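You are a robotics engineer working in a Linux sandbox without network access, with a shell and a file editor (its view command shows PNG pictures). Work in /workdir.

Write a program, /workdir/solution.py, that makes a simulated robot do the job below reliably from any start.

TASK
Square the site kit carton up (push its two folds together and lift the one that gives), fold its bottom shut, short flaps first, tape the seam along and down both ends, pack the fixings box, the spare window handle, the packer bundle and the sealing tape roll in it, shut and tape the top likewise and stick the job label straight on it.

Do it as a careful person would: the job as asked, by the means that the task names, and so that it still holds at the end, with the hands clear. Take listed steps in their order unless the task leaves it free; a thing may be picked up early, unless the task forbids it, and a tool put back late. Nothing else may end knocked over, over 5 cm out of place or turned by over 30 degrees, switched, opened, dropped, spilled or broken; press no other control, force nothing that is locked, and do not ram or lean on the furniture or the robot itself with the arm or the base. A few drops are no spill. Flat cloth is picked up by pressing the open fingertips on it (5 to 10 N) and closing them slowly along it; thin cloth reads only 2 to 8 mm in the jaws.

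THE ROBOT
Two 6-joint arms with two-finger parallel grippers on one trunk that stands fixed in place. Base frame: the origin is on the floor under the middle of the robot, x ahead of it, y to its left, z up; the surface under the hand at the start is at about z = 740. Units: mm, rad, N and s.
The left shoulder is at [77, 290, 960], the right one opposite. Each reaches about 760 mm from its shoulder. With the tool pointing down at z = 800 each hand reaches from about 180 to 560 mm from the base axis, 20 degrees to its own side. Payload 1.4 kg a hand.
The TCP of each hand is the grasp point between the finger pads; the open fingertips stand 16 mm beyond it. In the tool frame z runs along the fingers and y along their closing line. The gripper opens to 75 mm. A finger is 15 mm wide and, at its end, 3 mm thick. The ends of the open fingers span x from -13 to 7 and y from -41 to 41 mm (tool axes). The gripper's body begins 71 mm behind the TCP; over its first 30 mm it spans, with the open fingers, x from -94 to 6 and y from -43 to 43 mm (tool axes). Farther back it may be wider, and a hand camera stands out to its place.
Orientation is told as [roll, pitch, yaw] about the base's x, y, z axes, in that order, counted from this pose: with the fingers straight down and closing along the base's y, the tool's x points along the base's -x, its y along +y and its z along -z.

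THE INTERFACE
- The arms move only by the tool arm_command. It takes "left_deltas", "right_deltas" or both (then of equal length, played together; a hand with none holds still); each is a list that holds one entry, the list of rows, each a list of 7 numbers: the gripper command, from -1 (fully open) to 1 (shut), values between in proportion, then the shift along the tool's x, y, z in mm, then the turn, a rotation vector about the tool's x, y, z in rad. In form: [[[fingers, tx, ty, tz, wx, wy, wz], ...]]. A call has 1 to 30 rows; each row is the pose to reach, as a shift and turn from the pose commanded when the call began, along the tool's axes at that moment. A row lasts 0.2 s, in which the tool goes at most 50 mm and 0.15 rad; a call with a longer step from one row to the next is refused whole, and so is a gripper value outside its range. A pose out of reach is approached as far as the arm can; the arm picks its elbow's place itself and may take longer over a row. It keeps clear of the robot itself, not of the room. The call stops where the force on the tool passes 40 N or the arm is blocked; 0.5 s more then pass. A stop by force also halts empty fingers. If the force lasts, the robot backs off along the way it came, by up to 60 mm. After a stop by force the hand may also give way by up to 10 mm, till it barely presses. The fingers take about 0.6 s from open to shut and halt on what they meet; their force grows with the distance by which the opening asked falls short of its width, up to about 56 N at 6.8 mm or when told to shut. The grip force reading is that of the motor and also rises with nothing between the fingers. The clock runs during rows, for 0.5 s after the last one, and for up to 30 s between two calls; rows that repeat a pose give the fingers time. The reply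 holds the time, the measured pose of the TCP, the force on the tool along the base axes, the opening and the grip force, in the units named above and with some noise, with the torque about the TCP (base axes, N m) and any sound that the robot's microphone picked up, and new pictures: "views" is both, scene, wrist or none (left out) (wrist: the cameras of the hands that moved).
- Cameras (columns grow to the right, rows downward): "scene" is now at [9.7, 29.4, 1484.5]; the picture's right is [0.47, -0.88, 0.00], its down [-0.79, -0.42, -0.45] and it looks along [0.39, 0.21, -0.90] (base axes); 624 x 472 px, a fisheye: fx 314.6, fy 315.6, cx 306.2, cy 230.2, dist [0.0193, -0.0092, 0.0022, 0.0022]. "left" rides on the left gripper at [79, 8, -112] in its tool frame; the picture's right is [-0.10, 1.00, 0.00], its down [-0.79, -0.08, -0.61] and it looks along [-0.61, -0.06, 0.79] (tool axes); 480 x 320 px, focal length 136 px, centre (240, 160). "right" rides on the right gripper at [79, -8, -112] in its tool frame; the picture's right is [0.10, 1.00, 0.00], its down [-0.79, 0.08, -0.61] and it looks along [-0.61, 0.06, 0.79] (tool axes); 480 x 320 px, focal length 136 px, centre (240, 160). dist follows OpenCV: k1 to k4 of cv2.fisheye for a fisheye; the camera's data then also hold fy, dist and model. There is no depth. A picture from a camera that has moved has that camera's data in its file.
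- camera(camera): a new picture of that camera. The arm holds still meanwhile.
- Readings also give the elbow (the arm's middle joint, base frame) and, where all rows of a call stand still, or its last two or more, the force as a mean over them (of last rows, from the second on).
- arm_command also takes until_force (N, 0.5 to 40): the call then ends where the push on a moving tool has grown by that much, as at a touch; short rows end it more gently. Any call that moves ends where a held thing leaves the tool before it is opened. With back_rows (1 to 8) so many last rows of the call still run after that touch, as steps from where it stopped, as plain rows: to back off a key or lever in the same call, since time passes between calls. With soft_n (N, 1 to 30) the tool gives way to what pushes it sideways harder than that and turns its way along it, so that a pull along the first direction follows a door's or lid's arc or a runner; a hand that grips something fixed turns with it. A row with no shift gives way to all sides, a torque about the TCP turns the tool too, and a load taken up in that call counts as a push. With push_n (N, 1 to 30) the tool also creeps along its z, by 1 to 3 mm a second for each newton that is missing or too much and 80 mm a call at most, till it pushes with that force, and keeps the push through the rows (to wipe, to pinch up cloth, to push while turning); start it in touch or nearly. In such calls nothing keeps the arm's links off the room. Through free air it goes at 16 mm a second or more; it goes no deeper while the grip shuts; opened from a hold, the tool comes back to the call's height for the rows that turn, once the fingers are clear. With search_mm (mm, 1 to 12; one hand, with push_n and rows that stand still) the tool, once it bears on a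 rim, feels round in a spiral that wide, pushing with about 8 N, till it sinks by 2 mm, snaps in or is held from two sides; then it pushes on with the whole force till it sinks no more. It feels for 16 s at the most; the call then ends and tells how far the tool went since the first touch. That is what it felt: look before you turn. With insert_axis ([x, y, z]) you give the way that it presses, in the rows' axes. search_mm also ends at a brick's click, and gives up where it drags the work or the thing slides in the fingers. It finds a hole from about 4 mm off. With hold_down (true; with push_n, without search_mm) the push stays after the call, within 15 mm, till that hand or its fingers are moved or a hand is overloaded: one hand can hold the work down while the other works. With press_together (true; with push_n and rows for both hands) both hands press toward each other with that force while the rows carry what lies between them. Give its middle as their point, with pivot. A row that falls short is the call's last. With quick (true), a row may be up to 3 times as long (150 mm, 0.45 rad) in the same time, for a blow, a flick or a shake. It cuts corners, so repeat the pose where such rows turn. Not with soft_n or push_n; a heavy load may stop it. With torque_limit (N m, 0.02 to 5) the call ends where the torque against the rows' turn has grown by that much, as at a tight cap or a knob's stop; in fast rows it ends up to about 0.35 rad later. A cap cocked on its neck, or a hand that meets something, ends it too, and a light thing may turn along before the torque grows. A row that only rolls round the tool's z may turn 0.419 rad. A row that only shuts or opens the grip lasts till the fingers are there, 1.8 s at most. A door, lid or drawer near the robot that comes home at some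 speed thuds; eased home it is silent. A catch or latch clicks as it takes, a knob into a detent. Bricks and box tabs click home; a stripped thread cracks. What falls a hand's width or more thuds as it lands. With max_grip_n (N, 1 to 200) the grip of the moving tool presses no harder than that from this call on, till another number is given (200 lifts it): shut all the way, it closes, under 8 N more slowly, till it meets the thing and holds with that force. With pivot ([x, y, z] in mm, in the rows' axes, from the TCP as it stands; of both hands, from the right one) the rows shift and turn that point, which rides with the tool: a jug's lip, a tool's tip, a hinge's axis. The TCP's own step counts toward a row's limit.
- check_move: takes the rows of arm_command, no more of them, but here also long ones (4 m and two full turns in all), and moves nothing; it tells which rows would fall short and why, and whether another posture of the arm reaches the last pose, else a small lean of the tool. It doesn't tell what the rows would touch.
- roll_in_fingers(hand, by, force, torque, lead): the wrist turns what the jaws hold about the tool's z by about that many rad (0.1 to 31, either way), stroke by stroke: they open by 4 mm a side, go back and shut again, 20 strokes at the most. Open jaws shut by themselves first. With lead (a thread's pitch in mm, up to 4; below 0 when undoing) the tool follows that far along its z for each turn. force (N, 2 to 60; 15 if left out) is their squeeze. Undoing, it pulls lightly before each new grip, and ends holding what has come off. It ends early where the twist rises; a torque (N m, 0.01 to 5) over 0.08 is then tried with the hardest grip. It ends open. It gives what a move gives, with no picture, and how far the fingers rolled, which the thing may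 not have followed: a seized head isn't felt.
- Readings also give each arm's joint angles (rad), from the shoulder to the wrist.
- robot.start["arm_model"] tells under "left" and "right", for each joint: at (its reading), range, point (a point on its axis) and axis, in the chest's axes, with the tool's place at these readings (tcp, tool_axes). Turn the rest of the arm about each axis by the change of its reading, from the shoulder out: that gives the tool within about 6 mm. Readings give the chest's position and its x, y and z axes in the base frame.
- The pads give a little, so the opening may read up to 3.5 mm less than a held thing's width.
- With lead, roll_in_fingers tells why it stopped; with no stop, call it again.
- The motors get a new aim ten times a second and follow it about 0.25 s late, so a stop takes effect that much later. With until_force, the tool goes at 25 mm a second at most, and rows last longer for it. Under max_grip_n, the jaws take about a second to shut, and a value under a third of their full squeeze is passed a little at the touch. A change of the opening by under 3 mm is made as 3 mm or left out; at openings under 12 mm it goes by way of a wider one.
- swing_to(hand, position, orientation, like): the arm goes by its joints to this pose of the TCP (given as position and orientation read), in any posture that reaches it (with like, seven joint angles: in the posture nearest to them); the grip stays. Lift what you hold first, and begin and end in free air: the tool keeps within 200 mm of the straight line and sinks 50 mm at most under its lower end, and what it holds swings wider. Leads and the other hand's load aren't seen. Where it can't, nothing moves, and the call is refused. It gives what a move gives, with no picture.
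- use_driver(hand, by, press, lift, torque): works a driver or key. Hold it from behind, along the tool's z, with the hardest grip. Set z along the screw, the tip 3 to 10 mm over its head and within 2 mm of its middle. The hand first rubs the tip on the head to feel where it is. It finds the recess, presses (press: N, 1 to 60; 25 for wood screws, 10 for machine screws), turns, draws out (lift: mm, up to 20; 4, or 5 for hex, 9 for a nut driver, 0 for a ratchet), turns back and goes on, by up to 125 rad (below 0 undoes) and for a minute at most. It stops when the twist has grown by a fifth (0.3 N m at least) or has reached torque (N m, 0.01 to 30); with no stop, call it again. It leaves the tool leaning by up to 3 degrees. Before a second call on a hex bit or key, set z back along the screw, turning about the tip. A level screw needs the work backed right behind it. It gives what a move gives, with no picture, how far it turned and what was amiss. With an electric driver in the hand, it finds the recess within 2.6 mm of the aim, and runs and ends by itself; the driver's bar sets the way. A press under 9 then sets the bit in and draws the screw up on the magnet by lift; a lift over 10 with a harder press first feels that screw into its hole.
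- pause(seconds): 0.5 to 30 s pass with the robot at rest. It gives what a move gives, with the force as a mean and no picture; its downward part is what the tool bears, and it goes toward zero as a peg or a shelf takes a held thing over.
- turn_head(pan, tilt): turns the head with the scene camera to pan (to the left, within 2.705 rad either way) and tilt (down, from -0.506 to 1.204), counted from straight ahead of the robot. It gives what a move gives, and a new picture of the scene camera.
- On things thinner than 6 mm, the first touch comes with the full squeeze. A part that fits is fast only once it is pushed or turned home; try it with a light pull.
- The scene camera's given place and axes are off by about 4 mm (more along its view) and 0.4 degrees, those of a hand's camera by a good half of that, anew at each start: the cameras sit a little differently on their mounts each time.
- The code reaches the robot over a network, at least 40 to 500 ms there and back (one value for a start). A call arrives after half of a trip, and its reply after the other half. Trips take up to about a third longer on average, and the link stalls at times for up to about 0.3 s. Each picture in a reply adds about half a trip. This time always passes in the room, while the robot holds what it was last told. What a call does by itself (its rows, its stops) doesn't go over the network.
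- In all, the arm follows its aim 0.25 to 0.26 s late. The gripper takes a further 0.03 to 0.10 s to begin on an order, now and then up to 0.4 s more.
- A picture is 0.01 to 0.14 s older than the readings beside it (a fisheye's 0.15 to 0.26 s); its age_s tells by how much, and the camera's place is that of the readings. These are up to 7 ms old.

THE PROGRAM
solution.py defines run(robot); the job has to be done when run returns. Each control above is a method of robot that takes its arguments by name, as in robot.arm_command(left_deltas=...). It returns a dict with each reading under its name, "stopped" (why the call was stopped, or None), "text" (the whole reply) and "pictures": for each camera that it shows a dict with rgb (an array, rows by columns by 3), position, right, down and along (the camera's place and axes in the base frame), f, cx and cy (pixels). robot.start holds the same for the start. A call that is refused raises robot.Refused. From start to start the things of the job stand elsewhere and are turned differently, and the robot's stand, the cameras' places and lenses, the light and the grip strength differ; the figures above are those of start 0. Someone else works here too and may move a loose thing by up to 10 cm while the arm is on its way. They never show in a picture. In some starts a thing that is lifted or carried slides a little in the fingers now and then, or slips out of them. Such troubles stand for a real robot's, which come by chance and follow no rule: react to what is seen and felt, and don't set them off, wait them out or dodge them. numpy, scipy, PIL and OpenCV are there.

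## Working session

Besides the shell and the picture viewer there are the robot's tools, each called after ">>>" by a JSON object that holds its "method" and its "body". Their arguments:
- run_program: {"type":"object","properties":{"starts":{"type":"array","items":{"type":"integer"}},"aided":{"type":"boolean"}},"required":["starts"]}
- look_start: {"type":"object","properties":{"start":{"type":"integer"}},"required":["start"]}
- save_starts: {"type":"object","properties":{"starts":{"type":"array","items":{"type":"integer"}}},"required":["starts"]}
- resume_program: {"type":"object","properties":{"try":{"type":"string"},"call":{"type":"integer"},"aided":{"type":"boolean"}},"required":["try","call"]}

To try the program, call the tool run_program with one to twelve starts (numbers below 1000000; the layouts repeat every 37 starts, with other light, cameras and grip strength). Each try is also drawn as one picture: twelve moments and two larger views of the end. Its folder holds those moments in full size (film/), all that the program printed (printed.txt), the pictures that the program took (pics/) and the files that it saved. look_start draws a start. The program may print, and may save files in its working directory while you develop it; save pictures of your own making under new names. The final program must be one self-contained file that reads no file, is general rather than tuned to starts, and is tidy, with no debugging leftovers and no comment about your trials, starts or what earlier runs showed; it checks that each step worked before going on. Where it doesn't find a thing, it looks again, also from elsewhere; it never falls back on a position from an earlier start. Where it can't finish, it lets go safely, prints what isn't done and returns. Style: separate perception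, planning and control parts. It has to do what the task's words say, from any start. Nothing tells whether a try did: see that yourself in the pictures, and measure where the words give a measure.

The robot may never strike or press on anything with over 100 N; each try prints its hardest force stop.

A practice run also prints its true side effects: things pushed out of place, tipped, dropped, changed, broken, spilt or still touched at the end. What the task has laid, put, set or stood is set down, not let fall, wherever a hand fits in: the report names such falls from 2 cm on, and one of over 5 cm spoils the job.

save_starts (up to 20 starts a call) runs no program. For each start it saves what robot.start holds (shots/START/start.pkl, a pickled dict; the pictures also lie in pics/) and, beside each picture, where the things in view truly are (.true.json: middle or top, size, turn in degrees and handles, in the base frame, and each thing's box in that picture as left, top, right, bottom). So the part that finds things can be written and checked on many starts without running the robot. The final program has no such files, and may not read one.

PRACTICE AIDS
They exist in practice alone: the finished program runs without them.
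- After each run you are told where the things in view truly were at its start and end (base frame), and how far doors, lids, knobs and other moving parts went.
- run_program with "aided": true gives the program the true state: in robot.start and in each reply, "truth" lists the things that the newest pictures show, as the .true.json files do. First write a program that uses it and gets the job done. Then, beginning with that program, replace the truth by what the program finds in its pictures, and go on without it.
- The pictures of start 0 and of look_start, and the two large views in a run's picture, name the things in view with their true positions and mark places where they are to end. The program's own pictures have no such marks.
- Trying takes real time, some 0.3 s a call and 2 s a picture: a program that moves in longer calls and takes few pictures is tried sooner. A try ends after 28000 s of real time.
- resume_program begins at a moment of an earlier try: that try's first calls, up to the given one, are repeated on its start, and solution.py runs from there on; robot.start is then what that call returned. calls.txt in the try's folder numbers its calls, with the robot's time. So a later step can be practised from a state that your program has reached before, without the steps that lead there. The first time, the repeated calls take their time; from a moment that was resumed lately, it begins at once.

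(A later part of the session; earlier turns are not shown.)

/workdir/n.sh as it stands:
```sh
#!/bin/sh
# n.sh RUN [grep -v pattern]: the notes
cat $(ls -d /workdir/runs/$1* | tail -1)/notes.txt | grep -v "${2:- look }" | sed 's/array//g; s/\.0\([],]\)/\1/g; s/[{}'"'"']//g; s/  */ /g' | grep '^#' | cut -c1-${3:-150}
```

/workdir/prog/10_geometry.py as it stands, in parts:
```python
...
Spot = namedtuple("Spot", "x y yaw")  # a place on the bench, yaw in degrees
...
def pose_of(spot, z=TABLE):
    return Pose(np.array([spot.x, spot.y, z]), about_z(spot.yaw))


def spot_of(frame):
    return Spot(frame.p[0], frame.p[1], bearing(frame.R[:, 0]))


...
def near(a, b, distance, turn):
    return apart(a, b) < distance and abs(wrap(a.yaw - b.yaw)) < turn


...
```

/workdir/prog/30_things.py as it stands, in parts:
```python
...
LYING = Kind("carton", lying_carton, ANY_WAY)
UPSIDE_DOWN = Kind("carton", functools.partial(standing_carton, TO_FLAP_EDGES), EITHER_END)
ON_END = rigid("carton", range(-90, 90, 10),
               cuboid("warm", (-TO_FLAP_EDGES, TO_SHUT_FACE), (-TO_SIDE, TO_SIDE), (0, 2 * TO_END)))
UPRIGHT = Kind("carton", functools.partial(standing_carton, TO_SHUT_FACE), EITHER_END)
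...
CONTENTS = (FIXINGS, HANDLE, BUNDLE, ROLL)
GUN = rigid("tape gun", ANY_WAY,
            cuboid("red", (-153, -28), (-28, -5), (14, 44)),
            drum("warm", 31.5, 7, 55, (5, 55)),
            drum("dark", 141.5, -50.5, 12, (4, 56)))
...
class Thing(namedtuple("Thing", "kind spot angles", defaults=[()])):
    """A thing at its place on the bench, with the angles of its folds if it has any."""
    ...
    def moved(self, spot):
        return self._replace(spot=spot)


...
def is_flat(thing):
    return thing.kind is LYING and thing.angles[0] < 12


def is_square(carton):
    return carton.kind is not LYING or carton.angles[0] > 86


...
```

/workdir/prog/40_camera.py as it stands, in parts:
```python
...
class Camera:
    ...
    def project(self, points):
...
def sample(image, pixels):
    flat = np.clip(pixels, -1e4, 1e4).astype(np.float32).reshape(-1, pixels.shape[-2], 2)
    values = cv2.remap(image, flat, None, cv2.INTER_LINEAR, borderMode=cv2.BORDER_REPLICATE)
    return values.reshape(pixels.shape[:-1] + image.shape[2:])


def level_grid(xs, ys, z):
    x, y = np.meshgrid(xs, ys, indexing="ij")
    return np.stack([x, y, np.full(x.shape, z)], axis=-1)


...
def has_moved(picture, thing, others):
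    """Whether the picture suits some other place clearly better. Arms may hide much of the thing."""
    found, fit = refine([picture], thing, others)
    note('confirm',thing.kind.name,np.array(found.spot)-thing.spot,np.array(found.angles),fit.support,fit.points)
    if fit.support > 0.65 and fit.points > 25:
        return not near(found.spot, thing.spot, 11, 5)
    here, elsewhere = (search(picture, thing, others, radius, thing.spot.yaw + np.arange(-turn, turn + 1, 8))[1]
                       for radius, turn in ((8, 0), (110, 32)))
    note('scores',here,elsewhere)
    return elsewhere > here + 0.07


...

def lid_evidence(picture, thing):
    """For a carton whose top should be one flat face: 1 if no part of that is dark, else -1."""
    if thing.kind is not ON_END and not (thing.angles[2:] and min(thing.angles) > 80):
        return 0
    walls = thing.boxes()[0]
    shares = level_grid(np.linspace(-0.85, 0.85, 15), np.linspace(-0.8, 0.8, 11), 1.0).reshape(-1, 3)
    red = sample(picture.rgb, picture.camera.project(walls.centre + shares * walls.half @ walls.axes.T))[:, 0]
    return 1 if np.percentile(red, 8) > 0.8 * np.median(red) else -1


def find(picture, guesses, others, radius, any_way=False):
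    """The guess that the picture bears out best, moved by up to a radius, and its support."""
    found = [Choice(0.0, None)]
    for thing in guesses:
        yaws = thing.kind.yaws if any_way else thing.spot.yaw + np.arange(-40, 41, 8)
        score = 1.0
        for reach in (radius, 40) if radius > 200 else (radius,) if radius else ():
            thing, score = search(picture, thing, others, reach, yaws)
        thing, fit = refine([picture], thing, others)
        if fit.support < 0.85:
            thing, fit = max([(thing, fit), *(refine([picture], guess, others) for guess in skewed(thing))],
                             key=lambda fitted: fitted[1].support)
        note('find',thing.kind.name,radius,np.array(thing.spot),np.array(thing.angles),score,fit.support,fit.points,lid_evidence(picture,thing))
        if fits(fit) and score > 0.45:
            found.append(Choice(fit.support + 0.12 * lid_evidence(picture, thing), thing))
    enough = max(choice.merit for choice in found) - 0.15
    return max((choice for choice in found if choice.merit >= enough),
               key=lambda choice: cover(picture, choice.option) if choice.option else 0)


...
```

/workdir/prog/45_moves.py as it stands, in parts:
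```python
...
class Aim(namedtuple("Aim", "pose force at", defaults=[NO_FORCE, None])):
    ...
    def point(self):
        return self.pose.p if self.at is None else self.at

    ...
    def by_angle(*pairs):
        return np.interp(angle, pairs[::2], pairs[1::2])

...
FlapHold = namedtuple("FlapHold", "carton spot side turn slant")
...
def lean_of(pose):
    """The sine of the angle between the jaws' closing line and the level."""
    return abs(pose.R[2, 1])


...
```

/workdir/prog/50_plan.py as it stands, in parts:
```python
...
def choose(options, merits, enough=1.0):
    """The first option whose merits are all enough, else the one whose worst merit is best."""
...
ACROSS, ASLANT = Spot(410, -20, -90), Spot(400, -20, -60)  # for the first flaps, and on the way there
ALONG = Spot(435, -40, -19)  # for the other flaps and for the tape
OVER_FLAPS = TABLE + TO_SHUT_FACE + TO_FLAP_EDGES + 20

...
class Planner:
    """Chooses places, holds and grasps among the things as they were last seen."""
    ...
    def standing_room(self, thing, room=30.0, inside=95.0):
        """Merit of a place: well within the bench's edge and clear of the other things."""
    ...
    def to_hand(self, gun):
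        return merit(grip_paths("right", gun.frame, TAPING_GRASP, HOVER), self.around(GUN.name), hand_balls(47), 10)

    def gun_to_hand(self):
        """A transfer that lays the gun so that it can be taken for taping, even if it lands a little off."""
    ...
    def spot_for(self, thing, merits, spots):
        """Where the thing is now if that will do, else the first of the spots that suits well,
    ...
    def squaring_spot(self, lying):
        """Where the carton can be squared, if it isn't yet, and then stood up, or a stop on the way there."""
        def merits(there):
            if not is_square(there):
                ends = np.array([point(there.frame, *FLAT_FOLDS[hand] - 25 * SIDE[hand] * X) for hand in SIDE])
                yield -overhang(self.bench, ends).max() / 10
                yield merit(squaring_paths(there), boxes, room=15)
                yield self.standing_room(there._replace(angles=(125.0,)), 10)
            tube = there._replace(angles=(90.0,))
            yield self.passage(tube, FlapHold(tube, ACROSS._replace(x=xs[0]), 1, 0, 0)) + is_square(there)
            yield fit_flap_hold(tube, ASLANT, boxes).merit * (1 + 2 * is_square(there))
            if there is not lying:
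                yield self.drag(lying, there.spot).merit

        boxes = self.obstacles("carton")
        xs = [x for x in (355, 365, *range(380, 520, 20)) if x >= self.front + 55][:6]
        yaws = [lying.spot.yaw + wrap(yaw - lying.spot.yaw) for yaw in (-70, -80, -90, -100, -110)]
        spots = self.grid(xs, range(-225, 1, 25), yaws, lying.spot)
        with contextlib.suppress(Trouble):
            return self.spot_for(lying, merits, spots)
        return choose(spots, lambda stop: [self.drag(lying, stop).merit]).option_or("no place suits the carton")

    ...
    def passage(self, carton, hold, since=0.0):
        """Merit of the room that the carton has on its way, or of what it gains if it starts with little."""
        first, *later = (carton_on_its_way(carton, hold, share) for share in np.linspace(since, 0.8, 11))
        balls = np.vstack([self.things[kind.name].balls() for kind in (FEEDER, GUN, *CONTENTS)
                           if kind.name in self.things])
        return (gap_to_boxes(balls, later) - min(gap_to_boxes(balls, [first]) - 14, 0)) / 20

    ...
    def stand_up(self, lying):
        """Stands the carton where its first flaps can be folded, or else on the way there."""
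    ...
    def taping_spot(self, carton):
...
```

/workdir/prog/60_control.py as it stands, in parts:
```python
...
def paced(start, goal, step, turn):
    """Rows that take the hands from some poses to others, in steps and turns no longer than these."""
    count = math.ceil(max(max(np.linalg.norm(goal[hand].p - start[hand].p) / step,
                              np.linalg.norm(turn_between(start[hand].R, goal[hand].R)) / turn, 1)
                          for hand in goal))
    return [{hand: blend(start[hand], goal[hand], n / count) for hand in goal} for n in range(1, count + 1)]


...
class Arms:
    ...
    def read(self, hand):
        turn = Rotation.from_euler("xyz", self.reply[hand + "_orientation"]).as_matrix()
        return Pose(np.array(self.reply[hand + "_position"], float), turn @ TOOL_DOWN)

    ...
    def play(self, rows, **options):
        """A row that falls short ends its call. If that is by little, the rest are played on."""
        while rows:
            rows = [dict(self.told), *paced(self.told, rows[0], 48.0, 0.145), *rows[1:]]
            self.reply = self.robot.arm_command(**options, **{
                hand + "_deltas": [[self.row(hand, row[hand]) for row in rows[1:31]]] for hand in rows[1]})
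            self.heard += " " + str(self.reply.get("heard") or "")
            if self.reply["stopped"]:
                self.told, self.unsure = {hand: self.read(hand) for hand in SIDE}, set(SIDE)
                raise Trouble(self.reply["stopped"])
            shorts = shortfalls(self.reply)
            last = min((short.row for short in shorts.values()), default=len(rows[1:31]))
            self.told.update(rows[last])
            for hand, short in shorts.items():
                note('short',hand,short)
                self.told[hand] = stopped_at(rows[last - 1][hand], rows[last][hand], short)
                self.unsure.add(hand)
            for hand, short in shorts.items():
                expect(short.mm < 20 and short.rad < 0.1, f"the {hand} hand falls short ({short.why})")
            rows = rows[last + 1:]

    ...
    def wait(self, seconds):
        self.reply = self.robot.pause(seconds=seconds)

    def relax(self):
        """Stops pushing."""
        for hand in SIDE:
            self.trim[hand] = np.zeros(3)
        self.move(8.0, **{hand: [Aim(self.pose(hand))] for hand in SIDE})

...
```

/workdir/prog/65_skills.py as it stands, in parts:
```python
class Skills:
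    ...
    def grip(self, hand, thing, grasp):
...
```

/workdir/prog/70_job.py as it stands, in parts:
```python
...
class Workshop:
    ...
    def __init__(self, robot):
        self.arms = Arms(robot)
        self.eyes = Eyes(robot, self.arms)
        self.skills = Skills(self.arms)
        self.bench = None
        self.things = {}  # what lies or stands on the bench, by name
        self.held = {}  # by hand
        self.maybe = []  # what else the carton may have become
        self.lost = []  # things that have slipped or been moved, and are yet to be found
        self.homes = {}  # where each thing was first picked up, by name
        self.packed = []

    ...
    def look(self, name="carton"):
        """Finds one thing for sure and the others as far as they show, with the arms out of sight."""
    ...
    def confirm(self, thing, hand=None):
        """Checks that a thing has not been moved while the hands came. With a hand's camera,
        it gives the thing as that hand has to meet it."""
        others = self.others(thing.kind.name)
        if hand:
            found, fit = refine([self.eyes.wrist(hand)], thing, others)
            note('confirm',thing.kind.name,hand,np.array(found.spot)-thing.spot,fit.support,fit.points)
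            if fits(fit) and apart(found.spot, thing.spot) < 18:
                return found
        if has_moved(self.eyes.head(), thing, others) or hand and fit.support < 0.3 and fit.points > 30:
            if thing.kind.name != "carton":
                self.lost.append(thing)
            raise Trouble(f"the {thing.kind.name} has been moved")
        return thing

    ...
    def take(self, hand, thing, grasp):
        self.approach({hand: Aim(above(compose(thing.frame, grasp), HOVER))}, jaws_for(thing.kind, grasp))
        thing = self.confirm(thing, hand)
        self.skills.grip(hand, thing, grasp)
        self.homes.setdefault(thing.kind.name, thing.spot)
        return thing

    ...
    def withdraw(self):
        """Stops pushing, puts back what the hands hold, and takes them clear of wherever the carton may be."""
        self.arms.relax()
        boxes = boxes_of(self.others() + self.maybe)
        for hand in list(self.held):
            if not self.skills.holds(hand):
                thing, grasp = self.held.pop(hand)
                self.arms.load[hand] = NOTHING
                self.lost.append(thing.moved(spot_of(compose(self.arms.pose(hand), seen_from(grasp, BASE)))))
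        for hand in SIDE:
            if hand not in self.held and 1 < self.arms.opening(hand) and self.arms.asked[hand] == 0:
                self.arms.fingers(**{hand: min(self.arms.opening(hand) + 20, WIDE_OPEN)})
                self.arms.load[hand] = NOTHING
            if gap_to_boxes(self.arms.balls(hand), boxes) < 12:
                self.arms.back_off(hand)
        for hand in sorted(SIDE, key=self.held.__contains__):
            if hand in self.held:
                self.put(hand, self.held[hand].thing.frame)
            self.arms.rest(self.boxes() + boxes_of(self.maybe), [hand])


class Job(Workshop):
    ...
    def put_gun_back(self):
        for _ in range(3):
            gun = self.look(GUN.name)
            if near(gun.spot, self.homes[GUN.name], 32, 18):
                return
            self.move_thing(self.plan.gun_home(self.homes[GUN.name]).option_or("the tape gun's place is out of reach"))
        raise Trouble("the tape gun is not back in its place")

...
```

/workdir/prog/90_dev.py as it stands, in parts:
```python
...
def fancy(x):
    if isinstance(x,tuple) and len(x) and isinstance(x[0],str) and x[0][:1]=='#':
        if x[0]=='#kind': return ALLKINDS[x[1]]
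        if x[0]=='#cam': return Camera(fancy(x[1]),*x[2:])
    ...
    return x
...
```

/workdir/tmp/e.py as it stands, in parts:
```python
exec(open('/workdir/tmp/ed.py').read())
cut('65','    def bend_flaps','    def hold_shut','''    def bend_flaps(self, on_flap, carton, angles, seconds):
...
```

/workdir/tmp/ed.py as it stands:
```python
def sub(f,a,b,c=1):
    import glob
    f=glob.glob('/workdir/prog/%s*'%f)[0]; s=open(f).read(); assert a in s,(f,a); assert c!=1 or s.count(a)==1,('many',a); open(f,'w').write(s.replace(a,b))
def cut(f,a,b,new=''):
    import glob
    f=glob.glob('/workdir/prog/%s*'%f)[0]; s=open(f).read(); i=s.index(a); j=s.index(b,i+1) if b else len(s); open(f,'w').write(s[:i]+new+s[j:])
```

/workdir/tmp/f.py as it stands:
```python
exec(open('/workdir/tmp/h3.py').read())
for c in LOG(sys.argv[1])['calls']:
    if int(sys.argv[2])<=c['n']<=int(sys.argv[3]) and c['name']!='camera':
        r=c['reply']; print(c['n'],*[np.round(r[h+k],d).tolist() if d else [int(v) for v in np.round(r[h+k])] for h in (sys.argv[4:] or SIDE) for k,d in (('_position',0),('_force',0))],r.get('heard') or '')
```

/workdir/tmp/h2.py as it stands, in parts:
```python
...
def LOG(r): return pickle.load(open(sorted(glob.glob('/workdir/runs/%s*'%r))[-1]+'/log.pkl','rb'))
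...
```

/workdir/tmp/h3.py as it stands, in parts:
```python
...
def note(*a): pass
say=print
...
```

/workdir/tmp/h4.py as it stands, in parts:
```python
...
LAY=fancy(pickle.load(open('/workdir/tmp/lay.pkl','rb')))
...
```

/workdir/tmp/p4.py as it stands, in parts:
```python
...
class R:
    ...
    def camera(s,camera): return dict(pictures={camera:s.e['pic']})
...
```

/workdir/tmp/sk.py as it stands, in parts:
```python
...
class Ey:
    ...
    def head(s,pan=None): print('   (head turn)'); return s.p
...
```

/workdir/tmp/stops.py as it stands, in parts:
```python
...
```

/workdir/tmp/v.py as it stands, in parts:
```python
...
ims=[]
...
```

View /workdir/tmp/m.png

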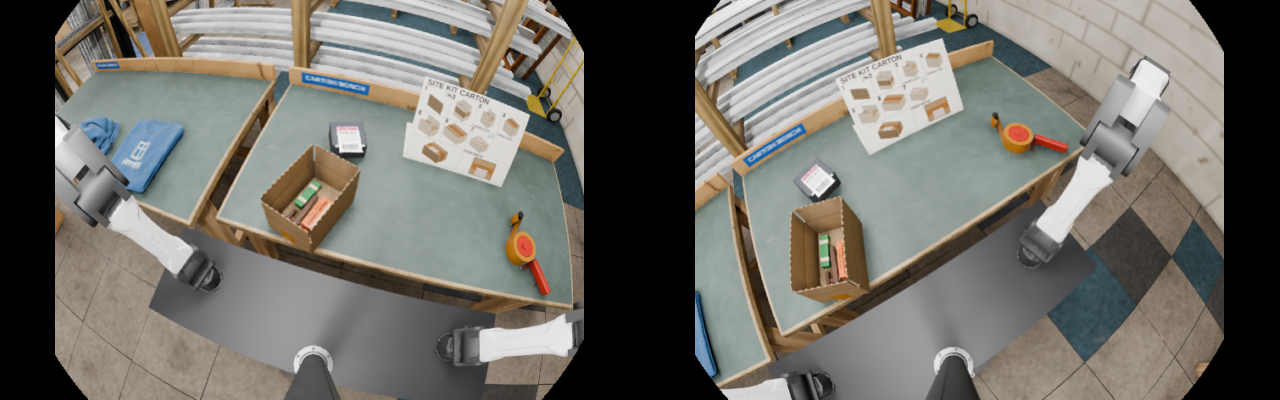

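```bash
cd /workdir && python3 - <<'E'
exec(open('/workdir/tmp/ed.py').read())
# pacing
sub('60',"rows = [dict(self.told), *paced(self.told, rows[0], 48.0, 0.145), *rows[1:]]",
"rows = [dict(self.told), *(row for last, goal in zip([self.told, *rows], rows)\n                                       for row in paced(last, goal, 48.0, 0.145))]")
# lid
cut('40','def lid_evidence','def find(picture','''def lid_evidence(picture, thing):
    """For or against a shape of the carton: only a shut face on top has no dark part."""
    if thing.kind not in (ON_END, UPRIGHT, UPSIDE_DOWN):
        return 0
    walls, shut = thing.boxes()[0], min(thing.angles, default=90) > 80
    shares = level_grid(np.linspace(-0.85, 0.85, 15), np.linspace(-0.8, 0.8, 11), 1.0).reshape(-1, 3)
    red = sample(picture.rgb, picture.camera.project(walls.centre + shares * walls.half @ walls.axes.T))[:, 0]
    even = np.percentile(red, 8) > 0.82 * np.median(red)
    return int(shut) if even == shut else -1


''')
sub('40',"return not near(found.spot, thing.spot, 11, 5)","return not near(found.spot, thing.spot, 11, 7)")
# false alarms
sub('70','''        if has_moved(self.eyes.head(), thing, others) or hand and fit.support < 0.3 and fit.points > 30:
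            if thing''','''        cleared = self.doubted and self.doubted.kind is thing.kind and near(self.doubted.spot, thing.spot, 3, 2)
        if not cleared and (has_moved(self.eyes.head(), thing, others)
                            or hand and fit.support < 0.3 and fit.points > 30):
            self.doubted = thing
            if thing''')
sub('70','''        self.homes = {}''','''        self.doubted = None  # what last seemed moved; if a clear view finds it unmoved, that counts
        self.homes = {}''')
sub('70','''        self.arms.relax()
        boxes =''','''        self.arms.relax()
        if self.held:
            self.arms.wait(2.5)  # jaws that have lost a thing take a while to shut
        boxes =''')
sub('70','''        thing = self.confirm(thing, hand)
        self.skills.grip(hand, thing, grasp)
        self.homes.setdefault(thing.kind.name, thing.spot)
        return thing''','''        seen = self.confirm(thing, hand)
        self.homes.setdefault(thing.kind.name, thing.spot)
        self.skills.grip(hand, seen, grasp)
        return seen''')
sub('70','''        for _ in range(3):
            gun = self.look(GUN.name)
            if near(gun.spot, self.homes[GUN.name], 32, 18):''','''        for leeway in (28, 34, 38, 42):
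            gun = self.look(GUN.name)
            if near(gun.spot, self.homes[GUN.name], leeway, 0.58 * leeway):''')
# squaring spot
sub('50','''            tube = there._replace(angles=(90.0,))
            yield self.passage(tube, FlapHold(tube, ACROSS._replace(x=xs[0]), 1, 0, 0)) + is_square(there)
''','''            tube = there._replace(angles=(90.0,))
            if is_flat(there):
                tube = tube.moved(Spot(*point(there.frame, -SQUARING_SLIDE, 0, 0)[:2], there.spot.yaw))
                yield self.passage(tube, FlapHold(tube, ACROSS._replace(x=xs[0]), 1, 0, 0))
''')
sub('50','''        with contextlib.suppress(Trouble):
            return self.spot_for(lying, merits, spots)''','''        if not is_flat(lying) and choose([lying], merits).option:
            return lying.spot  # dragging would skew it
        with contextlib.suppress(Trouble):
            return self.spot_for(lying, merits, spots)''')
sub('50','''OVER_FLAPS =''','''SQUARING_SLIDE = 42.0  # how far the left fold gives way while the right one is lifted
OVER_FLAPS =''')
E
sed -n 40,50p tmp/pl.py; cat tmp/sq.py; for r in 308:30:42 349:54:66 349:158:167; do IFS=: read a b c <<< "$r"; ./n.sh 082_start$a 'find\|look' 120 | awk -F'[# ]' -v b=$b -v c=$c '$2>=b && $2<=c'; python3 tmp/f.py 082_start$a $((c-8)) $c | cut -c1-100; done
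```

```text
            d=P.drag(c,s); o+=' drag %s(%.1f)'%(f(s),d.merit); c=c.moved(s)
        tk(); o+=' !!%.1f'%LAST[0] if LAST[0]<0.6 else ''
        m,sh=P.stand_up(Thing(LYING,s,(90.,))); tk(); c=sh.landed; o+=' up %s(%.1f %d/%d)'%(f(c.spot),m,sh.hold.turn,sh.hold.slant)
        c=carry(c,P.folding_spot); o+=' T'
        c=carry(c._replace(angles=(85,85,0,0)),P.taping_spot); tk(); T['carton']=c; home=T[GUN.name].spot
        if SHORT: return o+' t '+' '.join('%.0f'%x for x in tm),ims
        m,tr=P.gun_to_hand(); do(tr); o+='%s(%.1f)'%(f(T[GUN.name].spot),m); tk()
        o+=' E'; c=carry(c._replace(angles=SHUT),lambda c:P.tipping_spot(c,tipping_on_end)); m,sh=P.tip_on_end(c); c=sh.landed; o+=' end %s(%.1f)'%(f(c.spot),m)
        m,sh=P.tip_upright(c); c=sh.landed; o+=' upr %s(%.1f)'%(f(c.spot),m); tk()
        o+=' P'; c=carry(c,P.packing_spot); tk(); T['carton']=c
        for k in CONTENTS:
exec(open('/workdir/tmp/h4.py').read())
for n in map(int,sys.argv[1:]):
    L=LAY[n]; T=dict(L['things']); P=Planner(L['bench'],T)
    for k in range(10):
        tr=P.clearing()
        if not tr: break
        T[tr.thing.kind.name]=tr.thing.moved(tr.spot if isinstance(tr,Drag) else spot_of(tr.target))
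    c=T['carton']; boxes=P.obstacles('carton'); print(n,c.spot,'squaring/room/passage/hold/drag')
    for yaw in (-90,-105,-120):
      for x in (345,370,395):
        o=''
        for y in (-150,-190,-230,-270):
            t=c.moved(Spot(x,y,c.spot.yaw+wrap(yaw-c.spot.yaw))); tube=t._replace(angles=(90.,))
            m=[merit(squaring_paths(t),boxes,room=15),P.standing_room(t._replace(angles=(125.,)),10),P.passage(tube,FlapHold(tube,ACROSS._replace(x=360),1,0,0)),fit_flap_hold(tube,ASLANT,boxes).merit]
            m.append(P.drag(c,t.spot).merit if min(m)>0 else 0)
            o+=' | %d '%y+' '.join('%4.1f'%np.clip(v,-9,9) for v in m)
        print(yaw,x,o)
#33 confirm fixings box left [-0.2 -1.5 -0.7] 1.00 85
#40 TROUBLE the fingers land on the fixings box
34 [353, -57, 826] [0, 1, 0] [129, -570, 1010] [0, 2, -2] 
35 [355, -58, 814] [-1, 0, 1] [129, -570, 1010] [-1, 1, -1] 
36 [355, -58, 806] [0, 0, 1] [129, -570, 1010] [0, 2, -1] 
37 [354, -58, 791] [1, 1, 0] [129, -570, 1010] [0, 2, -1] 
38 [355, -59, 789] [0, 1, 3] [129, -570, 1010] [1, 1, -1] 
39 [355, -60, 788] [0, 2, 10] [129, -570, 1010] [1, 1, -1] 
40 [355, -60, 787] [0, 3, 14] [129, -570, 1010] [0, 2, 0] 
41 [355, -60, 790] [-1, 3, 0] [129, -570, 1010] [0, 0, 1] 
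42 [352, -55, 843] [0, 0, -3] [129, -570, 1010] [0, 1, 0] 
#57 confirm window handle left [ 3.2 -2.5 -1.9] 0.89 100
#64 TROUBLE the fingers land on the window handle
58 [469, 114, 813] [-1, 2, 0] [130, -570, 1010] [1, 0, 0] 
59 [470, 113, 805] [-1, 1, 0] [130, -570, 1010] [0, 1, 0] 
60 [473, 112, 797] [-2, 2, 1] [130, -570, 1010] [-2, 1, 0] 
61 [475, 110, 783] [0, 0, 1] [130, -570, 1010] [0, 1, 0] 
62 [474, 110, 773] [0, -1, 4] [130, -570, 1010] [0, 1, -1] 
63 [474, 110, 773] [1, -2, 9] [130, -570, 1010] [0, 1, 0] 
64 [474, 111, 773] [1, -2, 13] [130, -570, 1010] [1, 0, -1] 
65 [474, 112, 774] [-3, 1, 0] [130, -570, 1010] [0, 1, -1] 
66 [472, 113, 827] [0, -1, -2] [130, -570, 1010] [0, 0, -1] 
#162 confirm carton [-0.1 0.4 0.2] [2.] 1.00 141
#163 follow left: [-6, 10, 2], right: [-2, -3, 1]
#164 follow left: [-3, 8, 2], right: [2, -8, -0]
#164 folds left: ([-108. , -1. , 6.2]), right: ([257.9, 0.4, 2.9])
#165 TROUBLE stopped in row 18 (right hand): the arm was blocked (hand on something outside); the commanded pose is now 
159 [436, -29, 816] [0, 0, 1] [125, -562, 1007] [0, -1, -1] 
160 [389, -95, 804] [1, 2, 1] [126, -562, 1007] [0, 0, -1] 
161 [388, -95, 803] [1, 0, 1] [465, -508, 813] [-3, 2, 0] 
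163 [378, -86, 751] [-4, 5, 7] [466, -507, 759] [0, -1, 3] 
164 [388, -116, 753] [-4, 7, 3] [464, -485, 759] [-3, -2, 2] 
165 [387, -115, 752] [0, -1, 1] [471, -491, 763] [1, 0, 0] 
166 [387, -115, 753] [0, 0, 0] [468, -486, 764] [1, 0, 1] 
167 [380, -98, 806] [3, -2, -1] [468, -486, 764] [0, 0, 0] 
```

```bash
cd /workdir && cat tmp/cam.py | head -20; grep -n "def draw" -A8 tmp/h2.py; python3 tmp/v.py 082_start308 33,48,49,50 2 1.3 0,0,480,320 >/dev/null; cp tmp/m.png tmp/m1.png; python3 tmp/v.py 082_start349 57,71,72,73,74 2 1.3 0,0,480,320 > /dev/null; python3 -c "
import cv2,numpy as np
a=cv2.imread('tmp/m1.png');b=cv2.imread('tmp/m.png');print(a.shape,b.shape)
w=max(a.shape[1],b.shape[1]);P=lambda i:np.pad(i,((0,0),(0,w-i.shape[1]),(0,0)));cv2.imwrite('tmp/m.png',np.vstack([P(a),P(b)]))"; ./n.sh 082_start308 'find\|look' 120 | awk -F'[# ]' '$2>=42 && $2<=60'; ./n.sh 082_start349 'find\|look' 120 | awk -F'[# ]' '$2>=66 && $2<=84'
```

```text
exec(open('/workdir/tmp/h3.py').read())
# cam.py RUN ck from to hand : pose of the hand and its gaps from the things
r=sys.argv[1]; ck=CK(r,int(sys.argv[2])); h=sys.argv[5]; cal=ck['A']['calibration'][h]
T=ck['job']['things']
for e in LOG(r)['calls']:
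    if int(sys.argv[3])<=e['n']<=int(sys.argv[4]) and e['name']!='camera':
        R=Rotation.from_euler('xyz',e['reply'][h+'_orientation']).as_matrix()@TOOL_DOWN
        q=inverse(h,Pose(np.array(e['reply'][h+'_position'],float),R)); p=cal.tool(h,q)
        B=arm_balls(h,inverse(h,p),hand_balls(e['reply'][h+'_opening']))
        g={n[:4]:min((round(gap_to_boxes(b[None],t.boxes())),k) for k,b in enumerate(B)) for n,t in T.items()}
        print(e['n'],'tcp',p.p.round(),'z',p.R[:,2].round(2),'cam',point(p,90,0,-120).round(),'F',np.round(e['reply'][h+'_force']),{k:v for k,v in g.items() if v[0]<15},'q',q.round(2) if len(sys.argv)>6 else '')
36:def draw(pic,things,S=2,box=None):
37-    im=cv2.resize(np.clip(pic.rgb,0,255).astype(np.uint8),None,fx=S,fy=S,interpolation=cv2.INTER_CUBIC)
38-    for t in things:
39-        so=t.solids(); o=Outline(pic,so,solids_of([u for u in things if u is not t and u.kind is not BENCH]))
40-        if not len(o.solid): continue
41-        n,e,ok=find_edges(pic,o,so,pic.camera,3); px=pic.camera.project(o.places(so)); ok&=np.linalg.norm(px-e,axis=1)<1.6
42-        for p,k in zip(px,ok): cv2.circle(im,tuple(((p+0.5)*S-0.5).round().astype(int)),1 if S>2 else 0,(0,0,255) if k else (255,0,0),-1)
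43-    return im if box is None else im[box[1]*S:box[3]*S,box[0]*S:box[2]*S]
(416, 1248, 3) (416, 1248, 3)
#47 confirm fixings box left [-0.2 -2.3 -0.3] 1.00 79
#54 grip fixings box 49.20 [-1.5 0.4 -4. ]
#72 confirm window handle left [ 1.5 -2. -1. ] 0.91 98
#80 grip window handle 15.60 [-1. 0.2 -1.6]
```

View /workdir/tmp/m.png

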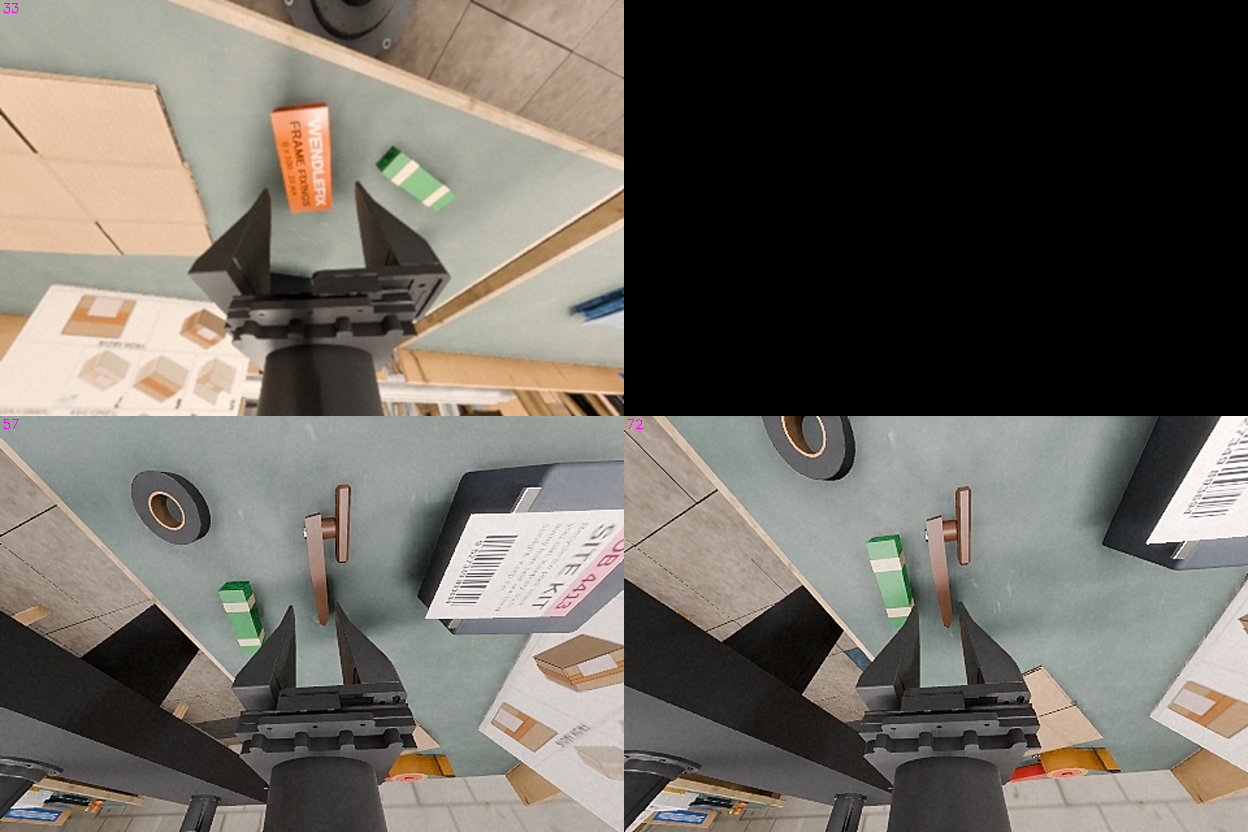

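```bash
cd /workdir && grep -n "^def opening_up" -B12 -A14 prog/45_moves.py | cut -d- -f2- | cut -c1-125; ./n.sh 082_start349 'find' 120 | awk -F'[# ]' '$2>=150 && $2<=205' | sed 's/(leaf[^)]*), //' | cut -c1-80; python3 tmp/stops.py 080 | grep -i block | cut -c1-150 | head
```

```text
def at_fold(hand, frame, place, push=0.0, down=0.0):
    s = SIDE[hand]
    return touching(frame, place, leaning(35 if s > 0 else -12, 6), -X, (s * push, 0, -down))


def before_fold(hand, lying):
    angle = 0 if hand == "left" or is_flat(lying) else lying.angles[0]
    aim = opening_up(hand, lying.frame, FLAT_FOLDS[hand] - 22 * SIDE[hand] * X, angle)
    return Aim(raised(aim.pose, 0 if angle else 50))


46:def opening_up(hand, frame, start, angle, harder=0.0):
    """The aim when the walls stand at an angle; start is where the fingertips met their fold.
    Against a harder push the left fingertips brace themselves on the bench."""
    def by_angle(*pairs):
        return np.interp(angle, pairs[::2], pairs[1::2])

    wall, normal = np.array([cos(angle), 0, sin(angle)]), np.array([-sin(angle), 0, cos(angle)])
    force = by_angle(0, 1, 55, 4) * normal - by_angle(0, 18, 10, 16, 30, 9, 60, 6, 105, 5, 145, 2) * wall
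    if hand == "right":
        return touching(frame, start + WIDTH * (wall - X),
                        leaning(by_angle(30, -12, 100, 25), by_angle(30, 6, 100, 24)), -X,
                        force - harder * unit(LENGTH * X + WIDTH * wall),
                        FINGERTIP + by_angle(20, 0, 70, 20) * np.array([0, 0.42, -1]))
    return touching(frame, start + max(angle - 100, 0) * np.array([-4, 0, 2.5]),
                    leaning(by_angle(40, 35, 90, 50), 7), -X,
#150 follow left: [-2, -2, 5], right: [6, -1, 4]
#151 follow left: [-2, -1, 5], right: [3, 1, 4]
#152 follow left: [-3, -2, 5], right: [3, -1, 5]
#153 follow left: [-4, 2, -15], right: [-4, 3, -8]
#158 look [(cart, [421, -230, -77]), (tape, [538, -598, 25]), (labe, [624, 105, 
#162 confirm carton [-0.1 0.4 0.2] [2.] 1.00 141
#163 follow left: [-6, 10, 2], right: [-2, -3, 1]
#164 follow left: [-3, 8, 2], right: [2, -8, -0]
#164 folds left: ([-108. , -1. , 6.2]), right: ([257.9, 0.4, 2.9])
#165 TROUBLE stopped in row 18 (right hand): the arm was blocked (hand on someth
#174 look [(cart, [421, -219, -78]), (tape, [538, -598, 25]), (labe, [624, 105, 
#178 confirm carton [-0.1 0.9 0.1] [2.] 0.99 150
#179 follow left: [-5, 11, 2], right: [1, -4, 1]
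#180 follow left: [-4, 5, 2], right: [4, -10, 0]
#180 folds left: ([-105.3, -2.5, 6. ]), right: ([260.7, 1.3, 3.2])
#181 TROUBLE stopped in row 18 (right hand): the arm was blocked; the commanded 
#190 look [(cart, [421, -209, -78]), (tape, [538, -598, 25]), (labe, [624, 105, 
#194 confirm carton [-0.1 0.7 0.1] [2.] 0.99 155
#195 follow left: [-8, 12, 2], right: [-1, -5, 1]
#196 follow left: [-3, 5, 2], right: [3, -9, -0]
#196 folds left: ([-106. , -1.8, 5.6]), right: ([259.8, 0.7, 2.5])
#197 follow left: [1, -4, 3], right: [2, 5, 6]
#198 follow left: [-1, 3, -2], right: [20, -40, 10]
#198 span 362.60
#199 follow left: [-6, 8, -3], right: [8, 0, 3]
#199 span 313.03
#199 span 313.03
#200 follow left: [-7, 8, -3], right: [-10, 10, -13]
#202 follow left: [3, -2, -3], right: [-7, -9, 0]
#204 follow right: [-0, 4, -9]
('l', 'the arm was blocked (h', ('lower', 'set_down', 'pack')) 081/304#621
('r', 'the arm was blocked (h', ('push_folds_together', 'open_up', 'square')) 082/349#165
('r', 'the arm was blocked; t', ('push_folds_together', 'open_up', 'square')) 082/349#181
```

```bash
cd /workdir && cat > tmp/lag.py <<'E'
exec(open('/workdir/tmp/h3.py').read())
o=[]
for d in sorted(glob.glob('runs/08[012]*')):
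    C=[c for c in LOG(d[5:])['calls'] if c['name']!='camera']
    for k,c in enumerate(C[:-2]):
        if 'push_folds' in str(c['stack']) and 'push_folds' not in str(C[k+1]['stack']):
            if k==0: print(c.keys())
            a=c.get('args') or c.get('kw')
            r=np.array(a['right_deltas'][0]) if a else None
            o.append('%s:%s%s F%.0f'%(d[-3:],'%d/%.0f'%(len(r),np.linalg.norm(r[-1,1:4])) if a else '','!' if c['reply']['stopped'] else '',np.linalg.norm(c['reply']['right_force'])))
print(c.keys()); print(' | '.join(o))
E
python3 tmp/lag.py
```

```text
dict_keys(['told', 'n', 'name', 'stack', 'reply'])
227: F16 | 227: F18 | 229: F18 | 230: F20 | 233: F18 | 235: F17 | 237: F16 | 239: F17 | 244: F18 | 251: F17 | 253: F17 | 255: F15 | 256: F17 | 299: F17 | 300: F14 | 302: F16 | 304: F18 | 305: F16 | 306: F19 | 308: F19 | 310: F15 | 311: F16 | 318: F18 | 325: F16 | 327:! F2 | 327:! F1 | 327: F16 | 305: F17 | 306: F18 | 308: F17 | 311: F18 | 327: F16 | 349:! F1 | 349:! F1 | 349: F16 | 351: F15 | 352: F18 | 353: F16 | 354: F17 | 357: F14
```

```bash
cd /workdir && cat > tmp/lag.py <<'E'
exec(open('/workdir/tmp/h3.py').read())
o=[]
for d in sorted(glob.glob('runs/08[012]*')):
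    C=[c for c in LOG(d[5:])['calls'] if c['name']!='camera']
    for k,c in enumerate(C[:-2]):
        if 'push_folds' in str(c['stack']) and 'push_folds' not in str(C[k+1]['stack']):
            t=fancy(C[k+1]['told']); r=c['reply']
            o.append('%s%s %s F%.0f lag %.0f/%.0f'%(d[-3:],'!' if r['stopped'] else '',np.round(r['right_position'][:2]).astype(int).tolist(),np.linalg.norm(r['right_force']),*[np.linalg.norm(t[h][0]-r[h+'_position']) for h in ('right','left')]))
            if r['stopped']: o[-1]+=r['stopped'][10:34]
print(' | '.join(o))
E
python3 tmp/lag.py; sed -n 56,64p prog/45_moves.py
```

```text
227 [424, -462] F16 lag 110/98 | 227 [414, -407] F18 lag 101/91 | 229 [483, -454] F18 lag 109/94 | 230 [379, -425] F20 lag 102/88 | 233 [491, -475] F18 lag 109/85 | 235 [523, -357] F17 lag 105/77 | 237 [495, -441] F16 lag 104/84 | 239 [526, -386] F17 lag 103/81 | 244 [478, -461] F18 lag 110/94 | 251 [368, -471] F17 lag 102/82 | 253 [423, -379] F17 lag 100/88 | 255 [489, -439] F15 lag 102/82 | 256 [436, -454] F17 lag 101/79 | 299 [445, -288] F17 lag 85/65 | 300 [489, -385] F14 lag 103/81 | 302 [474, -456] F16 lag 103/82 | 304 [410, -423] F18 lag 106/100 | 305 [377, -427] F16 lag 93/76 | 306 [512, -359] F19 lag 103/79 | 308 [474, -464] F19 lag 109/95 | 310 [398, -464] F15 lag 103/87 | 311 [494, -443] F16 lag 103/84 | 318 [473, -461] F18 lag 110/95 | 325 [382, -470] F16 lag 104/81 | 327! [403, -412] F2 lag 0/0 row 9 (left hand): the  | 327! [404, -399] F1 lag 0/0 row 10 (left hand): the | 327 [406, -387] F16 lag 98/88 | 305 [380, -426] F17 lag 93/77 | 306 [508, -361] F18 lag 103/79 | 308 [462, -487] F17 lag 110/97 | 311 [492, -445] F18 lag 103/84 | 327 [367, -415] F16 lag 97/82 | 349! [471, -491] F1 lag 0/0 row 18 (right hand): th | 349! [474, -489] F1 lag 0/0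 row 18 (right hand): th | 349 [461, -463] F16 lag 110/95 | 351 [384, -418] F15 lag 94/75 | 352 [424, -308] F18 lag 89/75 | 353 [378, -408] F16 lag 92/75 | 354 [452, -323] F17 lag 94/73 | 357 [489, -438] F14 lag 108/88
                        leaning(by_angle(30, -12, 100, 25), by_angle(30, 6, 100, 24)), -X,
                        force - harder * unit(LENGTH * X + WIDTH * wall),
                        FINGERTIP + by_angle(20, 0, 70, 20) * np.array([0, 0.42, -1]))
    return touching(frame, start + max(angle - 100, 0) * np.array([-4, 0, 2.5]),
                    leaning(by_angle(40, 35, 90, 50), 7), -X,
                    (harder / 3 - force[0], 0, -4 - harder) if angle <= 100 else NO_FORCE)


# Moving the open carton, which a squeeze would skew: the left hand pinches a long bottom flap,
```

```bash
cd /workdir && python3 - <<'E'
exec(open('/workdir/tmp/ed.py').read())
sub('45',"by_angle(0, 18, 10, 16, 30, 9,","by_angle(0, 16, 10, 15, 30, 9,")
s=open('tmp/pl.py').read().replace("m,sh=P.stand_up(Thing(LYING,s,(90.,)))","m,sh=P.stand_up(Thing(LYING,Spot(*point(pose_of(s),-45,0,0)[:2],s.yaw),(90.,)))"); open('tmp/pl.py','w').write(s)
E
cat > tmp/gun.py <<'E'
exec(open('/workdir/tmp/h4.py').read())
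def f(s): return '%3.0f,%4.0f,%4.0f'%tuple(s)
rng=np.random.default_rng(int(sys.argv[1])); ok=0; N=0
while N<int(sys.argv[2]):
    n=rng.integers(37); L=LAY[n]; T=dict(L['things']); P=Planner(L['bench'],T); home=T[GUN.name].spot
    for k in CONTENTS: del T[k.name]
    c=Thing(UPSIDE_DOWN,ALONG,(88,88,53,53)); T['carton']=c; T['carton']=c=c.moved(P.taping_spot(c))
    g=Thing(GUN,Spot(rng.uniform(P.front+80,680),rng.uniform(-680,-60),rng.uniform(-180,180)))
    if P.standing_room(g,5,60)<1: continue
    T[GUN.name]=g; N+=1; o='%2d %s'%(n,f(g.spot)); t0=time.process_time()
    for k in range(5):
        if P.to_hand(T[GUN.name])>0.5: o+=' OK'; ok+=1; break
        m,w=P.gun_to_hand()
        if w is None: o+=' FAIL'; break
        if isinstance(w,Shift): T['carton']=w.landed; o+=' carton '+f(w.landed.spot); continue
        T[GUN.name]=T[GUN.name].moved(w.spot if isinstance(w,Drag) else spot_of(w.target))
        o+=' > %s %s (%.1f)'%('drag' if isinstance(w,Drag) else w.hand[0]+' lean%.1f'%lean_of(w.grasp),f(T[GUN.name].spot),m)
    print(o,'%.0fs'%(time.process_time()-t0),flush=True)
print(ok,N)
E
(SHORT=1 OMP_NUM_THREADS=1 python3 tmp/pl.py > tmp/pl.out &) ; OMP_NUM_THREADS=1 python3 tmp/gun.py 0 30; sleep 45; grep -c . tmp/pl.out; grep "FAIL\|LEFT\|!!" tmp/pl.out | cut -c1-220
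```

```text
31 402,-655,-174 > r lean0.0 394,-650,  29 (1.9) OK 0s
26 409,-418,-170 > r lean0.0 412,-625,  32 (2.2) OK 0s
 0 568,-279,  42 > r lean0.0 509,-500,  51 (1.8) OK 0s
14 543,-253, -40 > r lean0.2 483,-400,  62 (1.1) OK 0s
11 528,-326, -64 OK 0s
26 423,-437, 140 > r lean0.0 412,-625,  32 (2.2) OK 0s
21 382,-294,-150 OK 0s
13 630,-532, 136 FAIL 0s
30 408,-472,-126 OK 0s
31 603,-537,-161 FAIL 0s
16 480,-557,-147 > r lean0.0 464,-575,  41 (2.1) OK 0s
21 658,-454,-142 FAIL 0s
23 510,-416,  43 OK 0s
12 663,-395,  93 > r lean0.6 490,-525,  47 (1.4) OK 0s
36 537,-352, 103 > r lean0.0 514,-475,  54 (0.9) OK 0s
15 473,-228, 154 > r lean0.0 466,-575,  41 (0.9) OK 0s
35 663,-588, 170 FAIL 0s
13 639,-382, -96 > r lean0.2 441,-500,  47 (1.2) OK 0s
26 653,-639, 123 FAIL 0s
23 457,-413, 168 > r lean0.0 459,-575,  40 (2.3) OK 0s
 2 530,-520, -93 OK 0s
 7 459,-603, -76 > r lean0.0 439,-600,  37 (2.3) OK 0s
32 562,-336, 111 > r lean0.0 514,-475,  54 (1.2) OK 0s
 2 437,-424, 115 > r lean0.0 433,-600,  36 (2.2) OK 0s
30 496,-631,  55 > r lean0.2 410,-625,  32 (1.0) OK 0s
10 641,-643, -43 > r lean0.0 387,-650,  28 (2.8) OK 0s
15 519,-513, 131 > r lean0.0 491,-525,  47 (1.2) OK 0s
23 514,-467, 178 > r lean0.0 509,-475,  54 (1.4) OK 0s
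32 485,-567, 137 > r lean0.0 464,-575,  41 (1.1) OK 0s
30 607,-146, -91 FAIL 0s
24 30
29
 8 fr265 F 401,-276,-67 f(15/0) w(15/0) p(18/18) s(0/0) drag 400,-225,-70(3.3) up 360,  20,-90(1.0 30/30) T >F360,-160,-19(0.8) !!0.5 t 1 5 2 5
11 fr363 F 516,-266,-66 f(30/0) w(0/0) p(0/0) s(15/0) drag 480,-225,-90(2.8) up 437, -20,-80(2.2 52/16) T >F422,-100,-19(5.4) !!0.5 t 1 0 0 4
13 fr367 F 474, -98,-60 f(15/0) w(19/12) p(0/0) drag 480, -75,-80(1.7) up 441, -20,-80(1.4 52/16) T >F426,  20,-24(5.2) !!0.5 t 1 0 0 4
15 fr367 F 524,-206,-98 f(30/0) w(12/12) p(0/0) s(0/0) drag 500,-175,-90(3.0) up 441, -20,-80(2.4 52/16) T >F426,   0,-24(5.2) !!0.5 t 1 0 0 4
17 fr368 F 536,-121,-89 f(0/0) w(30/0) s(45/0) DRAGl p(30/0) up 443, -20,-80(1.0 52/8) T >F428,   0,-24(4.9) !!0.5 t 2 0 0 4
```

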